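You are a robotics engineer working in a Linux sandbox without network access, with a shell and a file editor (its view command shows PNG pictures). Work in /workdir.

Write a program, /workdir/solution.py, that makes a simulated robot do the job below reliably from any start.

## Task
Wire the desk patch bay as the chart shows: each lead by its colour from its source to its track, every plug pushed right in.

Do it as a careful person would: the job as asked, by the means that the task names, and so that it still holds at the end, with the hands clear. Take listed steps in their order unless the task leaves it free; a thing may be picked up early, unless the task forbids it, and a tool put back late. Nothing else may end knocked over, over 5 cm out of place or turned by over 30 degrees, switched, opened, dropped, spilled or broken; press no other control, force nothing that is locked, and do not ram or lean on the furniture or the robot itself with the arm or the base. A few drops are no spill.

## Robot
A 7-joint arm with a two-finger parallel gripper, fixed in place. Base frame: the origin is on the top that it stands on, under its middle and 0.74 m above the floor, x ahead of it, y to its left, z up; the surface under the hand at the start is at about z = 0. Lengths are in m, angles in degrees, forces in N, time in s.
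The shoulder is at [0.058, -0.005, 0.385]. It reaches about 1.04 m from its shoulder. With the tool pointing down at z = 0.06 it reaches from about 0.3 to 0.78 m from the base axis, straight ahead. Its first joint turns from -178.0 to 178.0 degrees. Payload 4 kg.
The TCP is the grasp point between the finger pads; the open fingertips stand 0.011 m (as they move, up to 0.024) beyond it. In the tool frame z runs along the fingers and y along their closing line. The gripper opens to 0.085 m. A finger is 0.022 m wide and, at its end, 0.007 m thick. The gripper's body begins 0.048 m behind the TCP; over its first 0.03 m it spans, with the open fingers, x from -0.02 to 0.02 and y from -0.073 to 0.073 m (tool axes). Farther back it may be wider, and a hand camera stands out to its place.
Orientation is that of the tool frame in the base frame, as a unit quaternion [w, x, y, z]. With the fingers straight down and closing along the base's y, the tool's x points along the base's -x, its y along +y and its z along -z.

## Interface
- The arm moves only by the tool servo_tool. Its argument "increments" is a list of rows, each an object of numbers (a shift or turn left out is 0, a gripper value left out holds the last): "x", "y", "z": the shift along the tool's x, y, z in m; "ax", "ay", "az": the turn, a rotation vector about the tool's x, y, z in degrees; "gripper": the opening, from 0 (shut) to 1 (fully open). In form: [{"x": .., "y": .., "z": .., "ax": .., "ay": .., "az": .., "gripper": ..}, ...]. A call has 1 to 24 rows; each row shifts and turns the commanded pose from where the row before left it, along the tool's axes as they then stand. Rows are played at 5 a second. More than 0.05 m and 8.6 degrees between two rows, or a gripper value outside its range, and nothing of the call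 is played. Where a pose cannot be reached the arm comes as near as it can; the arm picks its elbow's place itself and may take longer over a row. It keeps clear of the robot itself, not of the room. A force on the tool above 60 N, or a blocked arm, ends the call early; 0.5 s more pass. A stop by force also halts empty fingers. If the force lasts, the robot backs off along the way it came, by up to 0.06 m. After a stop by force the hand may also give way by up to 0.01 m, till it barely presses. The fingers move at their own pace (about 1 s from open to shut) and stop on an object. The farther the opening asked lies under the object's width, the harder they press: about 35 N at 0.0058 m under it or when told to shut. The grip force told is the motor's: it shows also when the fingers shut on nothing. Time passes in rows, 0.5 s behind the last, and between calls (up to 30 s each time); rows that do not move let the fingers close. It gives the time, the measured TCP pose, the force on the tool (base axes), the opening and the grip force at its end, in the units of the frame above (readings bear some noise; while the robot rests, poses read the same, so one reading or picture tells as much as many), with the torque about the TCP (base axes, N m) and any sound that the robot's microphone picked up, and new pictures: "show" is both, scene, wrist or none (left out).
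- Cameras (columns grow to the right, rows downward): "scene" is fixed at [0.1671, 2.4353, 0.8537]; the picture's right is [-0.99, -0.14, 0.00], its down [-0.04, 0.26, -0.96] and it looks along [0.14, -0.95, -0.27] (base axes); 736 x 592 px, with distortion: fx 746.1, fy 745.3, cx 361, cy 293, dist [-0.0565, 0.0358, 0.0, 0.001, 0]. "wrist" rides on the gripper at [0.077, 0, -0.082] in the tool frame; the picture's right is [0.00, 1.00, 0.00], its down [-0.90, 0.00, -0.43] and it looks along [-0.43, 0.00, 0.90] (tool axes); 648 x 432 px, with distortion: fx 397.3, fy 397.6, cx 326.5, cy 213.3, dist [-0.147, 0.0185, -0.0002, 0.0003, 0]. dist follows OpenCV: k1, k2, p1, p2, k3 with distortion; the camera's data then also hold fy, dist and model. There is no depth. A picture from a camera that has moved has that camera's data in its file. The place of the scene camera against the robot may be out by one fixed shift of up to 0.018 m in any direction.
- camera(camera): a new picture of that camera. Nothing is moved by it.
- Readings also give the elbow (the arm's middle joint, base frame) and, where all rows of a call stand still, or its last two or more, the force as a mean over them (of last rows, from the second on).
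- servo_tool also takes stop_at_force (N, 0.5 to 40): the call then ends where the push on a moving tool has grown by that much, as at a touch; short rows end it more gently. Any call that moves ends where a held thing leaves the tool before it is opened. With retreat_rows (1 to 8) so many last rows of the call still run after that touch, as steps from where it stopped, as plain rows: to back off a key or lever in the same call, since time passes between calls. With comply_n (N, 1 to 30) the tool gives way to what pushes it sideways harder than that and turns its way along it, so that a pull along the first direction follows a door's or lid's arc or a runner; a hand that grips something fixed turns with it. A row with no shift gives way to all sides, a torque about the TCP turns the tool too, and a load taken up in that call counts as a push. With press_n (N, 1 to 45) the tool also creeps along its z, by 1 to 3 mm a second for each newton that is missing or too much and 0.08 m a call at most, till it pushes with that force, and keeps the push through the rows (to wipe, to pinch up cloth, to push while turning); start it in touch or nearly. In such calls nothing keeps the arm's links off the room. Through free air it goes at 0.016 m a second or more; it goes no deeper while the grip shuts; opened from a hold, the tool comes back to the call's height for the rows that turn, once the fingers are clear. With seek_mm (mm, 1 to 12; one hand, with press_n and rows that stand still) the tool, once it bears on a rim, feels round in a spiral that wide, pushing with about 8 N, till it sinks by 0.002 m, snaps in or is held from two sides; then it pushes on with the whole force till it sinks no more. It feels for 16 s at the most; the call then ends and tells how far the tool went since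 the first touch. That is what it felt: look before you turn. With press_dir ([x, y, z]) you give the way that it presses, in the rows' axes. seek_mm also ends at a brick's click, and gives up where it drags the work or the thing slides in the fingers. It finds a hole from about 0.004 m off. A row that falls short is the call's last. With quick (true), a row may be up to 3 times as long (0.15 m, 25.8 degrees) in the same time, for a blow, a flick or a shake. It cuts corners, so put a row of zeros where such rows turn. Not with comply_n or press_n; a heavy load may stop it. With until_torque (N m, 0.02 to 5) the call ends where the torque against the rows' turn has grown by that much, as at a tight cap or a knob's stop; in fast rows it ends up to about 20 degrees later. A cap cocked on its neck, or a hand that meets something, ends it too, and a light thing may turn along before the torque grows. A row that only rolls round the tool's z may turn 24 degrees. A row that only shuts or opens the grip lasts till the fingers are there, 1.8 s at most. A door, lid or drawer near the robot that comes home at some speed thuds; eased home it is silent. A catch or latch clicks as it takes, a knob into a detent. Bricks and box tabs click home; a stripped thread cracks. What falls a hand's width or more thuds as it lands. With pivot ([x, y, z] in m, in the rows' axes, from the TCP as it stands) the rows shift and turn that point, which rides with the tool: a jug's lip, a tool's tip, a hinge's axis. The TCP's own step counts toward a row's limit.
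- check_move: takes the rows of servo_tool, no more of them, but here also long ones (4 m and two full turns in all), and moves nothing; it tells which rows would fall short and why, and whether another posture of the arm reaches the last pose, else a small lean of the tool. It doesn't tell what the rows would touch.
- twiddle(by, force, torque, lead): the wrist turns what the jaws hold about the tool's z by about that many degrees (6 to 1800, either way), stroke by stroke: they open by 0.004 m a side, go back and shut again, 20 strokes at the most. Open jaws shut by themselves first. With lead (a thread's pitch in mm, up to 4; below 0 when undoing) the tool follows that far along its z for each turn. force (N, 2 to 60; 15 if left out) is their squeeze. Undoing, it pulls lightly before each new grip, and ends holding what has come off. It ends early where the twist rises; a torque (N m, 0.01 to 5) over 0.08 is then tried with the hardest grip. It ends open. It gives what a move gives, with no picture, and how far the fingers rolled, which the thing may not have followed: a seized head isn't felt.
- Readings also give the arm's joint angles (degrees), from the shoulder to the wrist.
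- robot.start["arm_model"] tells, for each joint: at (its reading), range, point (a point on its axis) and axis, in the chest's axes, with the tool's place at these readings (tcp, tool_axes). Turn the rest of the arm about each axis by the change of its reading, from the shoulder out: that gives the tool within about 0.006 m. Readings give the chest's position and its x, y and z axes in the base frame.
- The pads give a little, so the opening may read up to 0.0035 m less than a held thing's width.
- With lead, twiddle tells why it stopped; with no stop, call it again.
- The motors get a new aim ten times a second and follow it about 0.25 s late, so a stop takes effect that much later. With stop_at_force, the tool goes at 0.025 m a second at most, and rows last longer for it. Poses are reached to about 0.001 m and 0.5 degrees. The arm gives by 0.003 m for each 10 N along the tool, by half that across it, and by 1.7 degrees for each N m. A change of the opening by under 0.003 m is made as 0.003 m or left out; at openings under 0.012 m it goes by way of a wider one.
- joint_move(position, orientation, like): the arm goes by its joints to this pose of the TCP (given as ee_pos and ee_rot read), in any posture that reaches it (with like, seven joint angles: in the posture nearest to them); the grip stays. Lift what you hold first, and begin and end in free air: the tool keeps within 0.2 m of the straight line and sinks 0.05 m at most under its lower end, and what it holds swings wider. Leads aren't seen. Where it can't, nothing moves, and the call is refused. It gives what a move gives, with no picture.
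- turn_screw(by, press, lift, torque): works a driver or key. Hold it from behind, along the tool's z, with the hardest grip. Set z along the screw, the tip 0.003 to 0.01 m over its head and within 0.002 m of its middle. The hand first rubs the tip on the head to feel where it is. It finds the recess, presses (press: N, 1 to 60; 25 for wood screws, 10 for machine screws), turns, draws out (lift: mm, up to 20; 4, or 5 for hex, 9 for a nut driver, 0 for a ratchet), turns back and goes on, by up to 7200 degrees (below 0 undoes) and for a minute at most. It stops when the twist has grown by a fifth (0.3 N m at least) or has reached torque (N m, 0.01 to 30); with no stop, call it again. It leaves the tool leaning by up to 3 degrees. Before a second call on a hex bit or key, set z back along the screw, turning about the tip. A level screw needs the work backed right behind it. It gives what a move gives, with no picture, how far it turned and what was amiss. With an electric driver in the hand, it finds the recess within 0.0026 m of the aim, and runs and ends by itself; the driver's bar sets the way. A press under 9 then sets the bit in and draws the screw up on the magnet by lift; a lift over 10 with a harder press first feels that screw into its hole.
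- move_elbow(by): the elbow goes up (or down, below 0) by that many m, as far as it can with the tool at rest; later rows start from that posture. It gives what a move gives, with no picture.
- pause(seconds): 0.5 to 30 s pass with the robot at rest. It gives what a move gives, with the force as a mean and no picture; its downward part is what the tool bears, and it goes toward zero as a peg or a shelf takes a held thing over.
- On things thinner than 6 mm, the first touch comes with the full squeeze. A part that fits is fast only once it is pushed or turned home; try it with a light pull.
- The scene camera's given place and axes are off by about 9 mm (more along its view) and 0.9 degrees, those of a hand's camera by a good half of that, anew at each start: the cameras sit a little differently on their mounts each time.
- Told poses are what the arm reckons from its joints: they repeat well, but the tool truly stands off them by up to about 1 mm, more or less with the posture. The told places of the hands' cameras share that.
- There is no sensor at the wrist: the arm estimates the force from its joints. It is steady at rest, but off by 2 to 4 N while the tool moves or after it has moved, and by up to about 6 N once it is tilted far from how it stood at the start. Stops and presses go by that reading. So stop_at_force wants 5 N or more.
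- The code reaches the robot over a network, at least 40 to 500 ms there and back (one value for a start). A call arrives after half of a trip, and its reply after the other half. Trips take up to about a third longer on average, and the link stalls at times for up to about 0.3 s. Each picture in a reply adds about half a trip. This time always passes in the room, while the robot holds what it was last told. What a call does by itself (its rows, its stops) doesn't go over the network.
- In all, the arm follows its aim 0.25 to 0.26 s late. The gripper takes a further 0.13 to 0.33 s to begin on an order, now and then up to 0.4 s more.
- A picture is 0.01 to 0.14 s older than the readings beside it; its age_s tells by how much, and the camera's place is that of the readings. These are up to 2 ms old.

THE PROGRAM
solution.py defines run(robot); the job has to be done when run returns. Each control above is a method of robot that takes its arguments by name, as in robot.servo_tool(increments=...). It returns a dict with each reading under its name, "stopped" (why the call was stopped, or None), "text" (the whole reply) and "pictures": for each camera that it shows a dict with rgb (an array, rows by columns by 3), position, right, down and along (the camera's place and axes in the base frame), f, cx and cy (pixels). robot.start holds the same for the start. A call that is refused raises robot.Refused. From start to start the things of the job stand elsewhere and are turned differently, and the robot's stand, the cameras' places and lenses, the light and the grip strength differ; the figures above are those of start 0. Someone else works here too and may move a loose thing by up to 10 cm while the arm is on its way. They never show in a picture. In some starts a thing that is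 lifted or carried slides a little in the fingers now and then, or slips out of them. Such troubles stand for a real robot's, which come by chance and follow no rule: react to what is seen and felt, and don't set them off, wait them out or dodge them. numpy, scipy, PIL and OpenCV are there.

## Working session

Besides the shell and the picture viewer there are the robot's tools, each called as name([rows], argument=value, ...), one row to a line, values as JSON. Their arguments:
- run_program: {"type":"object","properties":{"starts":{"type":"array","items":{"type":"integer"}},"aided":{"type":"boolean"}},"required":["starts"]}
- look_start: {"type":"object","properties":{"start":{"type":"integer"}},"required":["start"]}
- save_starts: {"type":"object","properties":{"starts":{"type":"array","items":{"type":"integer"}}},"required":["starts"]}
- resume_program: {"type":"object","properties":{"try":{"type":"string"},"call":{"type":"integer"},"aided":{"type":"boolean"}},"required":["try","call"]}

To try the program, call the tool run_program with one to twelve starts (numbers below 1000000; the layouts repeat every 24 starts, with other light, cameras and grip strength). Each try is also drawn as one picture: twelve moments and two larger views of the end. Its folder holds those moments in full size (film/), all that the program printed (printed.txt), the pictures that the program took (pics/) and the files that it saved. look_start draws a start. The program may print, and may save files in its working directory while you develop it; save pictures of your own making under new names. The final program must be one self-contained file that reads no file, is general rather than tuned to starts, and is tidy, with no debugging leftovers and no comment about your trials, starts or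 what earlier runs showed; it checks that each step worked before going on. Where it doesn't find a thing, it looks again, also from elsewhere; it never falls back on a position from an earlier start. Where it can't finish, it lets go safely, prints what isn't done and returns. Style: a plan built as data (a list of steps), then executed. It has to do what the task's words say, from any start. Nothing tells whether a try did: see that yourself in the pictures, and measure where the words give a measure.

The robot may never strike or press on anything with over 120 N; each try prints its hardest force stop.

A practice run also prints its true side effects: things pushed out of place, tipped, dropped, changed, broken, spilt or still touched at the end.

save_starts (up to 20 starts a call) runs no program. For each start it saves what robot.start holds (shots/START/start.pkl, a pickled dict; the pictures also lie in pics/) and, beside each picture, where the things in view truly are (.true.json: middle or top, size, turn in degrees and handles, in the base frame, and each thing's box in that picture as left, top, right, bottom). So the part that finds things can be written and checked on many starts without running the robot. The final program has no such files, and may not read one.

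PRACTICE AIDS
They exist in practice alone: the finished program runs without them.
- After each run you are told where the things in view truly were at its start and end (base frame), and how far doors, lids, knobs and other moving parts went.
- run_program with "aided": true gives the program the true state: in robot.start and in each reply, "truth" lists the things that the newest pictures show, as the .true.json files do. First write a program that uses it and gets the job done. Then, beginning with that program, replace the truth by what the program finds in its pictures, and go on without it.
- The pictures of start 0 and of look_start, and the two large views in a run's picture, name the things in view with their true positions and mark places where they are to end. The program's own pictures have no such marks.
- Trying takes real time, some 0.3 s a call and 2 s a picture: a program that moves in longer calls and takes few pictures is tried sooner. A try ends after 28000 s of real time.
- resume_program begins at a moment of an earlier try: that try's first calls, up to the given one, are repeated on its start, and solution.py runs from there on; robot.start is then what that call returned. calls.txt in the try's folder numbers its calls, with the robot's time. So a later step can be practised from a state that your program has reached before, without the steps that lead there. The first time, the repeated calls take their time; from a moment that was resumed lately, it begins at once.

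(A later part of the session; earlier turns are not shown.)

View /workdir/v/a.png

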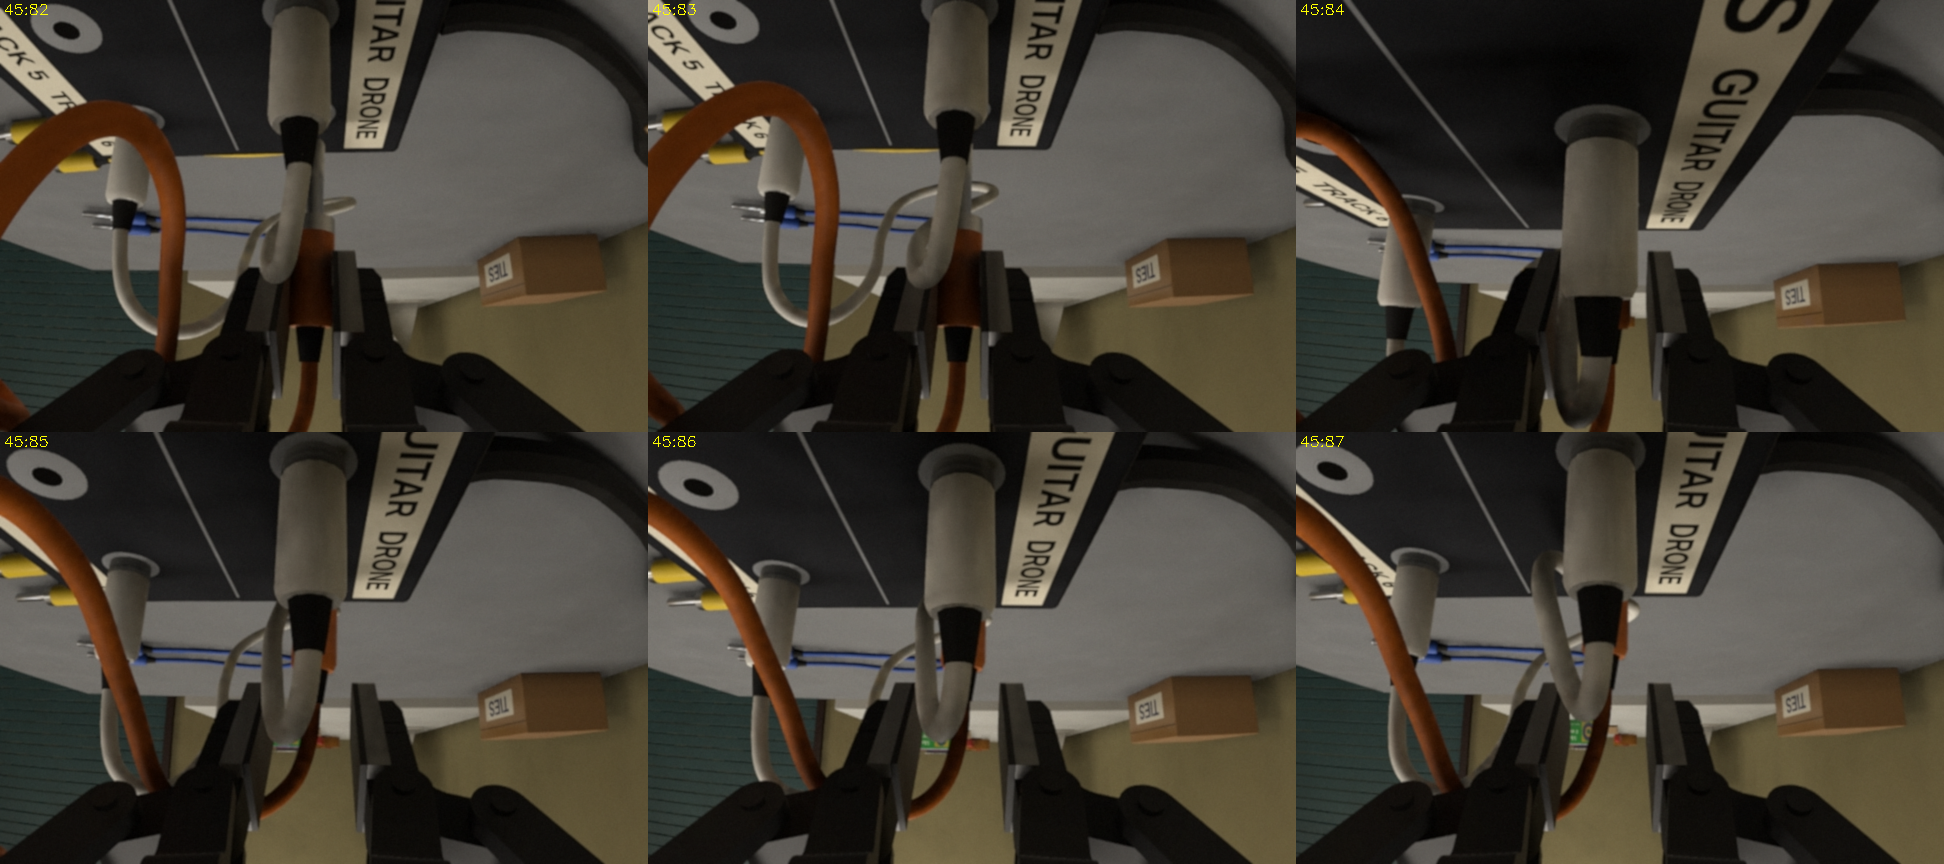

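```bash
cd /workdir && ls && wc -l src/*.py && cat build.sh && cat ed.py
```

```text
__pycache__
build.sh
core.py
core_old.py
dev.py
e1.py
e10.py
e11.py
e12.py
e2.py
e20.py
e3.py
e30.py
e4.py
e5.py
e6.py
e7.py
e8.py
e9.py
ed.py
ev.sh
exp0.py
exp1.py
exp2.py
exp3.py
exp4.py
exp5.py
exp6.py
exp7.py
exp8.py
exp_base.py
fin.py
held57.pkl
kin0.py
lay.py
lay24.pkl
layouts.pkl
lays.pkl
lg.sh
lib0.py
mk24.py
mkres.py
mont.py
o1.txt
o2.txt
old
p1.py
p10.py
p11.py
p12.py
p13.py
p14.py
p15.py
p16.py
p17.py
p18.py
p19.py
p2.py
p20.py
p21.py
p22.py
p23.py
p24.py
p25.py
p26.py
p27.py
p3.py
p4.py
p5.py
p6.py
p7.py
p8.py
p9.py
pics
pin.py
proud.pkl
res_data.py
rod
rr.py
rs.py
rs2.py
rs3.py
rs4.py
runs
shots
solution.py
src
src_v1
src_v2
src_v3
src_v4
src_v5
src_v6
src_v7
src_v8
src_v9
start0
sv.py
t1.py
t10.py
t11.py
t12.py
t13.py
t14.py
t15.py
t16.py
t17.py
t18.py
t19.py
t2.py
t20.py
t21.py
t22.py
t23.py
t24.py
t25.py
t26.py
t27.py
t28.py
t29.py
t3.py
t30.py
t31.py
t32.py
t33.py
t34.py
t35.py
t36.py
t37.py
t38.py
t39.py
t4.py
t40.py
t41.py
t42.py
t43.py
t44.py
t45.py
t46.py
t47.py
t48.py
t49.py
t5.py
t50.py
t51.py
t52.py
t53.py
t54.py
t55.py
t56.py
t57.py
t58.py
t59.py
t6.py
t60.py
t60.txt
t61.py
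t62.py
t63.py
t64.py
t65.py
t66.py
t67.py
t68.py
t69.py
t7.py
t70.py
t71.py
t72.py
t73.py
t74.py
t75.py
t8.py
t9.py
trace.py
tw.py
v
   219 src/a_geom.py
   308 src/b_arm.py
   136 src/c_bay.py
    58 src/d_chart.py
   321 src/e_sight.py
   244 src/g_room.py
   444 src/h_plan.py
   583 src/i_job.py
  2313 total
#!/bin/bash
# usage: build.sh [extra files]  -> solution.py
cat src/[a-y]_*.py > core.py
cat core.py "$@" > solution.py
python3 -m py_compile solution.py
def sub(f,a,b,n=1):
    f='/workdir/src/'+f;s=open(f).read();assert a in s,(f,a);open(f,'w').write(s.replace(a,b,n))
def span(f,a,b,new):
    f='/workdir/src/'+f;s=open(f).read();i=s.index(a);j=s.index(b,i) if b else len(s);open(f,'w').write(s[:i]+new+s[j:])
```

```bash
cd /workdir && sed -n 1,420p src/i_job.py
```

```text
# ---------------------------------------------------------------- the job

SHOULDER = TIP + BARREL - SHAFT
# The fingertips' lowest edge while the hand holds a plug upright, in the tool's frame.
CORNER = np.array([PAD_HALF, 0.0, PAD_END])


class Job:
    def __init__(self, robot):
        self.arm = Arm(robot)
        self.room = Room(self.arm)
        self.views = []
        self.bay = self.sight = self.planner = self.holding = None
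        self.wiring, self.last_seen, self.proud = {}, {}, {}
        self.has_room = set()

    # ---- looking

    def look(self):
        self.views = self.views[-39:] + [self.arm.look()]
        return self.views[-1]

    def look_round(self, target, distance, elevations, count):
        """Pictures of target from several sides."""
        views = []
        for _ in range(count):
            views += filter(None, [self.look_at(target, (distance, distance * 1.2), elevations, views)])
        return views

    def map_table(self, colour):
        """Notes where the table is bare, but for this lead and for what hangs over it."""
        views = [view for view in self.views if view.camera.p[2] > 0.2][-16:]
        self.planner.map_table(views, [colour, *self.room.cords])

    def survey_the_cables(self):
        room, views = self.room, self.look_round(self.bay.out((0.0, -0.04, 0.03)), 0.38, (45, 60, 80), 4)
        room.cords.clear()
        room.tethers.clear()
        for colour in self.wiring:
            if self.plugged(colour):
                (room.tethers if self.plugged(colour) == 1 else room.cords)[colour] = self.sight.cable(views, colour)
        self.planner.known.clear()

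    def look_at(self, target, distances, elevations, unlike=()):
        """A picture of target from another side than those in unlike, or None."""
        mount = self.arm.lens.mount
        sides = [view.camera.p - target for view in unlike]
        poses = [pose for pose in self.room.viewpoints(target, distances, elevations)
                 if all(between((pose @ mount).p - target, side) > 25 for side in sides)]
        if len(sides) > 1:
            poses.sort(key=lambda pose: abs(between((pose @ mount).p - target, np.cross(*sides[-2:])) - 90) < 18)
        for pose in poses[:12:3]:
            if self.room.travel(pose):
                return self.look()
        return None

    def find_the_bay(self):
        arm, foot = self.arm, flat(self.arm.joints.shoulder)
        arm.open_to(OPEN)
        first = bearing(arm.pose.p - foot) / 2
        for reach, swing in itertools.product((0.33, 0.5, 0.2), (0, 35, -35, 70, -70)):
            way = heading(first + swing)
            if self.room.travel(arm.aimed(foot + way * 0.4 + UP * 0.62, foot + way * reach, way)):
                self.bay = find_bay(self.look())
                if self.bay:
                    return
        raise Halted("the patch bay was not found")

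    def read_the_chart(self):
        self.look_at(self.bay.p, (0.5,), (70, 85), self.views[-1:])
        self.bay = facing_front(calibrate(self.arm.lens, self.views, self.bay)[0], self.views)
        tried = []
        for flip in (0, 0, 0, 180, 180, 180):
            bay = Pose(self.bay.p, turn(UP, flip) @ self.bay.R)
            target, mount = bay.out((0.0, 0.3, 0.12)), self.arm.lens.mount
            poses = [pose for pose in self.room.viewpoints(target, (0.45, 0.55), (50, 65))
                     if between(flat(target - (pose @ mount).p), bay.R[:, 1]) < 50 and pose.p[2] > 0.35
                     and abs(pose.R[:, 1] @ bay.R[:, 0]) > 0.75
                     and all(pose.angle_to(other) > 20 for other in tried)]
            if not any(self.room.travel(pose) for pose in poses[:4]):
                continue
            tried.append(self.arm.pose)
            found = find_chart(self.look(), bay)
            grey = table_grey(self.views, bay)
            self.wiring = found and read_chart(self.views[-1], found[1], grey)
            if self.wiring:
                self.bay = bay
                self.room.solids.update(chart_solids(found[0]))
                self.room.add_bay(bay)
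                self.sight = Sight(bay, self.room, grey)
                return
        raise Halted("the chart could not be read")

    def measure_the_bay(self):
        """Takes close pictures with the hand turned and tilted, to fix the sockets and the camera."""
        arm, views = self.arm, []
        poses = self.room.viewpoints(self.bay.p, (0.26,), (50, 65, 85))
        while poses and len(views) < 6:
            apart = [min([pose.angle_to(view.tool) for view in views] + [70]) for pose in poses]
            pose = poses.pop(int(np.argmax(np.array(apart) - 0.15 * np.arange(len(poses)))))
            if self.room.travel(pose):
                views.append(self.look())
        self.bay, count = calibrate(arm.lens, views, self.bay)
        if count < 24:
            raise Halted("too few sockets were seen")
        self.room.add_bay(self.bay)
        self.sight.bay = self.bay
        self.planner = Planner(self.room, self.sight)

    def look_over_table(self):
        places = ((-0.33, -0.1), (0.0, -0.2), (0.33, -0.05))
        views = [self.look_at(self.planner.spot(x, y), (0.55,), (55, 70, 85)) for x, y in places]
        return list(filter(None, views))

    def survey_the_table(self):
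        views = self.look_over_table()
        for colour in self.wiring:
            plugs = self.sight.plugs(views, colour, self.is_loose)
            if plugs:
                self.last_seen[colour] = np.mean([plug.middle for plug in plugs[:2]], 0)

    def ends(self, colour):
        """A lead's two sockets, the one that is nearer to the robot first."""
        return tuple(sorted(zip((TRACK, SOURCE), self.wiring[colour]), key=self.planner.nearness, reverse=True))

    def order(self):
        """The leads from the far end of the bay on, so that the arm need not reach over any."""
        return sorted(self.wiring, key=lambda colour: self.planner.nearness(self.ends(colour)[0]))

    def plugged(self, colour):
        return sum(socket in self.room.pegs for socket in self.ends(colour))

    def is_loose(self, place):
        """Whether a plug there would be a loose one on the table or the bay."""
        x, y, _ = self.bay.into(place)
        return abs(x) < 0.75 and -0.45 < y < 0.35 and all(
            np.linalg.norm(points[2] - place) > 0.018 for points in self.room.pegs.values())

    def find(self, colour):
        """The loose plugs of a colour that two close pictures agree on; searches if need be."""
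        places = [self.last_seen[colour]] if colour in self.last_seen else []
        sweep = [self.bay.out((x, y, -BAY_HEIGHT)) for y in (-0.15, 0.1) for x in (0.0, -0.35, 0.35)]
        while places or sweep:
            if not places:
                view = self.look_at(sweep.pop(0), (0.5,), (55, 70, 85))
                places = [plug.middle for plug in self.sight.plugs([view], colour, self.is_loose)] if view else []
                continue
            place, views = places.pop(0), []
            for _ in range(4):
                views += filter(None, [self.look_at(place, (0.3, 0.36), (45, 60, 75, 88), views)])
                plugs = self.sight.plugs(views, colour, self.is_loose) if views else []
                sure = [plug for plug in plugs if sum(self.sight.shows(view, colour, plug) for view in views) > 1][:2]
                if plugs:
                    place = self.last_seen[colour] = np.mean([plug.at(-0.03) for plug in sure or plugs[:2]], 0)
                if len(sure) >= (1 if len(views) > 2 else 2 - self.plugged(colour)):
                    return sure, views
                if len(views) > 1 and not plugs:
                    break
        raise Halted(f"no loose {colour} plug was found")

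    def trace(self, colour, plugs, views):
        """The cable from each plug on; adds pictures to the views until they show most of it."""
        middle = np.mean([plug.at(-0.08) for plug in plugs], 0)
        for last in (False, False, True):
            strands = [self.sight.strand(views, colour, plug) for plug in plugs]
            if last or np.mean([piece.score > 1.5 for strand in strands for piece in strand]) > 0.8:
                return strands
            views += filter(None, [self.look_at(middle, (0.38, 0.44), (55, 70, 85), views[-2:])])

    # ---- handling

    def take(self, colour, grip, views, then=()):
        """Closes in on a grip by eye and pinches there; None if the arm can't get there."""
        arm = self.arm
        if not self.room.travel(grip.before, [grip.pose, *then]):
            return None
        self.planner.shunned.append(grip)
        grip = self.checked(colour, grip, views)
        if grip is None:
            raise Halted(f"the {colour} lead is not where it was")
        arm.move([grip.pose + grip.side * 0.016], step=0.015)
        grip = self.checked(colour, grip, self.views[-1:]) or grip
        free = arm.force
        arm.move([grip.pose + grip.side * 0.012, grip.pose], step=0.006)
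        arm.move([grip.pose])
        if arm.force[2] - free[2] > 12:
            raise Halted("the fingers came down on something")
        arm.open_to(0.0)
        if not (-0.0037 if grip.reach else -0.0015) < arm.gap - 2 * grip.radius < 0.002:
            raise Halted(f"the fingers shut to {arm.gap * 1000:.1f} mm")
        self.planner.shunned.pop()
        grip.held = grip.plug.moved(arm.pose.inverse())
        self.holding = colour, grip
        return grip

    def checked(self, colour, grip, views):
        """The grip as a new picture from close by corrects it; None if that doesn't show the lead."""
        view = self.look()
        if grip.reach:
            across = grip.plug.middle + np.outer(np.arange(-0.009, 0.0091, 0.001), grip.pose.R[:, 1])
            if self.sight.read(view, colour, across)[:, 0].max() > 0.4:
                return grip
        else:
            for others in (views, []):
                plug = self.sight.settle([*others, view, view], colour, grip.plug.skewed(-grip.skew))
                if self.sight.shows(view, colour, plug):
                    return grip.fitted(plug)
        return None

    def measure_held(self, doubt):
        """Looks how the plug lies between the pads."""
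        colour, grip = self.holding
        view = self.look()
        if self.arm.gap < PLUG_RADIUS:
            raise Halted(f"the {colour} plug has slipped out")
        grip.held = in_hand(view, grip.held, doubt)
        return grip.held

    def let_go(self):
        """Opens the fingers and draws the hand back and up."""
        arm, self.holding = self.arm, None
        arm.open_to(RELEASE)
        arm.shift(-0.03 * arm.pose.R[:, 2], 0.015)
        arm.shift(UP * 0.06 - 0.04 * arm.pose.R[:, 2], 0.025)
        arm.open_to(OPEN)

    def pick_up(self, colour, views, choices):
        """Lifts a lead by the first of the (grip, path) choices that the arm can do; returns that grip."""
        routed = [(grip, self.room.onward(grip, path)) for grip, path in choices]
        for grip, then in [choice for choice in routed if choice[1]] + [(g, [g.lifted]) for g, _ in routed[:2]]:
            if self.take(colour, grip, views, then):
                self.arm.move([self.holding[1].lifted], step=0.02)
                return grip
        return None

    def fetch(self, colour, aside=False):
        """Takes a lead any way it can, and lays it where a plug can be gripped for its socket."""
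        self.look_over_table()
        plugs, views = self.find(colour)
        strands = self.trace(colour, plugs, views)
        self.map_table(colour)
        grips = self.planner.any_grips(plugs, strands, views)
        for grip in grips[:2] + grips[2:20:5]:
            lanes = self.planner.lanes(grip, aside)
            if self.pick_up(colour, views, [(grip, lane) for lane in lanes[:4]]):
                return self.lay_down(colour, grip, lanes)
        raise Halted(f"the {colour} lead can't be reached")

    def lay_down(self, colour, grip, lanes):
        for lane in lanes[:8]:
            if self.room.travel(lane[0], lane[1:], DANGLE):
                self.arm.servo([{}] * 8)
                self.arm.move(lane[1:], step=0.015)
                self.last_seen[colour] = flat(lane[0 if grip.reach else -1].p)
                return self.let_go()
        raise Halted(f"there is no way to a free place for the {colour} lead")

    def lay_back(self, colour, paths):
        """Lays the held plug of a lead whose other one is plugged in down at its rest."""
        for path in paths[:20]:
            if self.arm.can_follow(path):
                self.arm.move(path, step=0.02, angle=6)
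                self.planner.tried_rests.append(path[-1].p)
                self.last_seen[colour] = flat(path[-1].p)
                return self.let_go()
        raise Halted(f"there is no way back to the {colour} plug's rest")

    def put_down(self):
        """Frees the hand after a step that did not work; a held lead is laid down first."""
        arm = self.arm
        if self.holding and self.arm.servo([{}])["finger_gap"] > CABLE_RADIUS / 2:
            colour, grip = self.holding
            try:
                if self.plugged(colour):
                    return self.lay_back(colour, self.planner.returns(arm.pose, grip, self.ends(colour)))
                self.map_table(colour)
                return self.lay_down(colour, grip, self.planner.lanes(grip))
            except Halted:
                arm.shift(UP * min(0.07 - arm.pose.p[2], 0.0), 0.02, stop_at_force=8)
        self.let_go()

    def recover(self):
        """Gets ready for another try after a step that did not work."""
        for action in (self.put_down, self.survey_the_cables)[:1 + bool(self.room.pegs)]:
            with contextlib.suppress(Halted, self.arm.robot.Refused):
                action()

    def make_room(self, colour):
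        """Moves other leads off the place where this one's second plug is to wait."""
        ends, planner = self.ends(colour), self.planner
        view = self.look_at(planner.spot(-0.05, -0.2), (0.5,), (65, 85))
        others = [other for other in self.wiring if view and other != colour and not self.plugged(other)]
        choices, curl = [], CURL[ends[0][0]]
        for cost, degrees, _ in planner.first_choices(ends, curl, planner.usual_entries(ends[0], 40)):
            patch = planner.patch(ends[0], curl, degrees)
            litter = [other for other in others if self.sight.read(view, other, patch)[..., 0].mean() > 0.006]
            choices.append((cost + 2 * len(litter), litter))
        for other in min(choices)[1]:
            self.fetch(other, aside=True)
        self.has_room.add(colour)

    def first_end(self, colour):
        """Puts one of a lead's plugs into the nearer socket, and lays the other one down in front."""
        ends, planner = self.ends(colour), self.planner
        for attempt in range(4):
            plugs, views = self.find(colour)
            strands = self.trace(colour, plugs, views)
            self.map_table(colour)
            curls, plans = planner.curls(ends), []
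            for plug, strand in zip(plugs, strands):
                curl = planner.curl(strand)
                if curl in curls or attempt > 2:
                    curl = curl if curl in curls else curls[0]
                    plans += [(grip.cost + plan[0] + ((grip.angle - 38) / 12) ** 2, curl, grip, plan[3])
                              for grip in planner.plug_grips(plug, views)[:6] if grip.cost < 5 + 3 * attempt
                              for plan in planner.to_first(ends, curl, grip.angle)]
            plans.sort(key=lambda plan: plan[0])
            taken = self.pick_up(colour, views, [plan[2:] for plan in plans[:4]])
            if not taken:
                self.fetch(colour)
                continue
            curl = next(plan[1] for plan in plans if plan[2] is taken)
            for _, rest, facing, path in planner.to_first(ends, curl, None, self.measure_held(2.0), 16):
                if self.room.travel(path[0], [*path[1:], path[-1] + UP * -0.04], DANGLE):
                    self.arm.servo([{}] * 12)
                    self.measure_held(1.0)
                    self.last_seen[colour] = rest.middle
                    self.arm.move(path[1:], step=0.015, angle=6)
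                    return self.insert(ends[0], facing)
            raise Halted(f"there is no way to the {colour} lead's first socket")
        raise Halted(f"the {colour} plugs can't be gripped")

    def second_end(self, colour):
        """Takes a lead's other plug over to its socket, by way of a better place if it lies awkwardly."""
        ends = self.ends(colour)
        for slack in (8, 14, 50):
            (plug, *_), views = self.find(colour)
            plans = self.planner.to_second(plug, views, ends)
            limit = min(self.planner.rest_costs(ends).values()) + slack
            if self.carry_over(colour, [plan for plan in plans if plan[0] < limit], views):
                return
            if not self.straighten(colour, plug, views):
                if self.carry_over(colour, plans, views):
                    return
                break
        raise Halted(f"the second {colour} plug can't be gripped")

    def carry_over(self, colour, plans, views):
        """Puts a lead's second plug in by the first of the plans that the arm can do."""
        arm, ends = self.arm, self.ends(colour)
        for _, planned, facing, path in plans:
            if self.take(colour, planned, views, [*path, path[-1] + UP * -0.04]):
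                arm.move(path[:1], step=0.015)
                held = self.measure_held(2.0)
                final = self.planner.refaced(ends[1], held, facing)
                others = (path for _, path in self.planner.crossings(planned, ends, facing))
                for path in itertools.chain([path], others) if final is not None else ():
                    change = upright(planned.held, facing, UP).inverse() @ upright(held, final, UP)
                    path = path[1:-4] + [pose @ change for pose in path[-4:]]
                    if arm.joints.track(arm.angles, [arm.pose, *path, path[-1] + UP * -0.04]):
                        arm.move(path, step=0.02, angle=6)
                        self.insert(ends[1], final)
                        return True
                self.planner.tried_entries.append((ends[1], facing))
                raise Halted(f"there is no way to the {colour} lead's second socket")
        return False

    def straighten(self, colour, plug, views):
        """Takes a lead's second plug, or the cable near it, any way it can and lays it at a rest."""
        grips = self.planner.any_grips([plug], self.trace(colour, [plug], views), views, tethered=True)
        for grip in grips[:4] + grips[4:100:6]:
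            paths = self.planner.returns(grip.pose, grip, self.ends(colour))
            paths = [path for path in paths[:4] + paths[4:16:3]
                     if self.arm.joints.manage([grip.before, grip.pose, *path])]
            if paths and self.take(colour, grip, views, paths[0]):
                self.lay_back(colour, paths)
                return True
        return False

    def press(self, force, **options):
        """Pushes straight down with a force."""
        down = (-UP @ self.arm.pose.R).tolist()
        self.arm.servo([{}] * 10, press_n=min(force, 45.0), press_dir=down, **options)

    def push(self, forces, free):
        """Pushes down harder and harder, giving way sideways in between; the height that it got to."""
        for force in forces:
            self.arm.shift(flat(self.arm.force - free) / 3000)
            self.press(force + free[2])
        height = self.arm.pose.p[2]
        self.ease_off(free)
        return height

    def ease_off(self, free):
        for _ in range(5):
            load = self.arm.force - free
            if load[2] < 4:
                return
            self.arm.shift(load / 2500)

    def aim(self, socket, facing):
        """Brings the held plug's tip over a socket, by pictures of both; returns the socket's mouth."""
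        arm = self.arm
        for slack in (3, 3, 4, 5):
            mouth, held, view = self.bay.out(SOCKETS[socket]), self.measure_held(0.7), self.views[-1]
            pixel = ring_centre(view, self.bay, SOCKETS[socket], 0.003)
            if pixel is not None:
                ray = unit(view.rays(pixel))
                mouth = view.camera.p + ray * ((mouth - view.camera.p) @ ray)
            hover = upright(held, facing, mouth + UP * HOVER)
            settled = max(1000 * np.linalg.norm(hover.p - arm.pose.p), hover.angle_to(arm.pose)) < slack
            arm.move([hover], step=0.006, angle=4)
            if settled:
                return mouth
        raise Halted("the plug can't be made out between the fingers")

    def clear_socket(self, socket, facing):
        """Aims at a socket, and pushes cables off it by a circle with the plug's tip; returns its mouth."""
        mouth = self.aim(socket, facing)
```

```bash
cd /workdir && sed -n 420,600p src/i_job.py
```

```text
        mouth = self.aim(socket, facing)
        for radius in (0.0105, 0.018) if self.room.pegs else ():
            low = upright(self.holding[1].held, facing, mouth + UP * 0.0015)
            circle = [low + way * radius for way in heading(bearing(facing) + np.arange(0.0, 400.0, 30.0))]
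            self.arm.move([low, *circle, low + UP * (HOVER - 0.0015)], step=0.006)
            mouth = self.aim(socket, facing)
            if not self.sight.littered(self.views[-1], [*self.room.cords, *self.room.tethers], mouth):
                break
        return mouth

    def enter(self, facing, mouth):
        """Lowers the held plug into a socket, feeling for it if need be; the force in free air if it is in."""
        arm = self.arm
        entry = upright(self.holding[1].held, facing, mouth + UP * 0.003)
        arm.move([entry], step=0.006)
        arm.move([entry])
        free = arm.force
        arm.shift(UP * -0.012, 0.003, stop_at_force=6)
        if arm.pose.p[2] > entry.p[2] - 0.009:
            self.press(10, seek_mm=5)
        if arm.pose.p[2] < entry.p[2] - 0.009:
            return free
        self.ease_off(free)
        arm.move([entry + UP * (HOVER - 0.003)], step=0.006)
        return None

    def insert(self, socket, facing):
        colour, grip = self.holding
        self.planner.tried_entries.append((socket, facing))
        for attempt in range(3):
            mouth = self.aim(socket, facing) if attempt else self.clear_socket(socket, facing)
            free = self.enter(facing, mouth)
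            if free is not None:
                break
        else:
            raise Halted(f"the {colour} plug did not find its socket")
        height = self.push((14, 23), free)
        self.holding = None
        self.room.pegs[socket] = mouth + PEG
        self.proud[socket] = upright(grip.held, facing, mouth - UP * SHAFT)
        self.planner.tried_rests.clear()
        self.push_home(colour, socket, height - self.proud[socket].p[2] - 0.001)

    def push_home(self, colour, socket, least=0.0):
        """Looks at a standing plug and, while it is not home, pushes it down by its shoulder.

        least is how far it stands out at the least, by the height at which the last push ended.
        """
        arm, mouth, R = self.arm, self.room.pegs[socket][0], self.proud[socket].R
        foot = Pose(mouth - R @ CORNER, R)
        arm.open_to(RELEASE)
        for count, force in enumerate((29, 33, 42, 44, None)):
            proud = self.sight.stands_proud(self.look(), colour, mouth)
            if proud is None:
                proud = self.feel(socket, foot) or 0.002 * (count < 3)
            if least > 0.001:
                proud = max(proud, least + 0.002)
            if proud < 0.001:
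                del self.proud[socket]
                self.let_go()
                return self.survey_the_cables()
            if force is None:
                raise Halted(f"the {colour} plug did not go home")
            if count and abs(proud - 2 * CABLE_RADIUS) < 0.0018:
                self.comb(foot)
            self.pinch_over(foot, proud + 0.001)
            least = self.push((0.6 * force, force), arm.force) - foot.p[2] - SHOULDER - 0.0045
            arm.open_to(RELEASE)

    def pinch_over(self, foot, proud):
        """Shuts the fingers just over the shoulder of a plug that stands so far out of its socket."""
        above = foot + UP * (SHOULDER + proud + 0.002)
        self.arm.move([self.arm.pose + UP * 0.005, above], step=0.01)
        self.arm.move([above])
        return self.arm.open_to(0.0)["finger_gap"]

    def feel(self, socket, foot):
        """How far a plug stands out of its socket, roughly, by where the fingers find its boot."""
        for proud in (0.0, 0.005, 0.011, 0.017, 0.022):
            gap = self.pinch_over(foot, proud)
            self.arm.open_to(RELEASE)
            if gap < 0.004 and not proud:
                del self.room.pegs[socket], self.proud[socket]
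                raise Halted("the socket is empty")
            if gap < 0.0105:
                break
        return proud

    def comb(self, foot):
        """Scrapes the fingertips away from a plug's foot, to draw out a cable from under its collar."""
        arm, ahead = self.arm, unit(flat(foot.R[:, 2]))
        for way, gap in ((ahead, RELEASE), (-ahead, RELEASE), (ahead / 5, 0.04)):
            arm.open_to(0.017)
            arm.move([foot + (UP * 0.01 - way * 0.004)], step=0.01)
            arm.shift(UP * -0.0095, 0.003, stop_at_force=6)
            arm.shift(way * 0.024, 0.004, stop_at_force=18)
            arm.open_to(gap)
            arm.shift(UP * 0.012)
        arm.open_to(RELEASE)

    def mend(self, colour):
        """Goes back to the plugs of a lead that stand proud, and pushes them home."""
        for socket in self.unseated(colour):
            pose = self.proud[socket] + UP * 0.005
            way_in = [pose + (UP * 0.06 - 0.07 * pose.R[:, 2]), pose + -0.03 * pose.R[:, 2], pose]
            if not any(self.room.travel(way_in[0] + UP * rise, way_in) for rise in (0.0, 0.06, 0.12)):
                raise Halted(f"there is no way to the {colour} plug")
            self.arm.open_to(RELEASE)
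            self.arm.move(way_in, step=0.01)
            self.push_home(colour, socket)

    def unseated(self, colour):
        return [socket for socket in self.ends(colour) if socket in self.proud]


# ---------------------------------------------------------------- the plan

# A step is tried while it is ready and not yet done, so many times at the most.
Step = namedtuple("Step", "title action done ready tries", defaults=(lambda: True, 2))
ROUNDS = 3


def preparation(job):
    return [Step("find the patch bay", job.find_the_bay, lambda: job.bay),
            Step("read the chart", job.read_the_chart, lambda: job.wiring, lambda: job.bay),
            Step("measure the sockets", job.measure_the_bay, lambda: job.planner, lambda: job.wiring),
            Step("look over the leads", job.survey_the_table, lambda: job.last_seen, lambda: job.planner)]


def lead_steps(job, colour):
    def has(count):
        return lambda: job.plugged(colour) >= count

    mend = Step(f"push the {colour} plugs home", partial(job.mend, colour), lambda: not job.unseated(colour))
    return [Step(f"make room for the {colour} lead", partial(job.make_room, colour), lambda: colour in job.has_room
                 or job.plugged(colour)),
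            Step(f"put in the first {colour} plug", partial(job.first_end, colour), has(1), tries=5),
            mend,
            Step(f"put in the second {colour} plug", partial(job.second_end, colour), has(2), has(1), 6),
            mend]


def execute(job, plan):
    """Goes through the steps of a plan; returns those that are left undone, with the reason if there is one."""
    reasons = {}
    for step in plan * ROUNDS:
        for _ in range(step.tries):
            if step.done() or not step.ready():
                break
            try:
                step.action()
            except (Halted, job.arm.robot.Refused) as error:
                reasons[step.title] = f": {error}"
                job.recover()
    return {step.title: reasons.get(step.title, "") for step in plan if not step.done()}


def run(robot):
    job = Job(robot)
    undone = execute(job, preparation(job))
    if job.planner:
        undone = execute(job, [step for colour in job.order() for step in lead_steps(job, colour)])
    for title, reason in undone.items():
        print(f"Not done: {title}{reason}")
```

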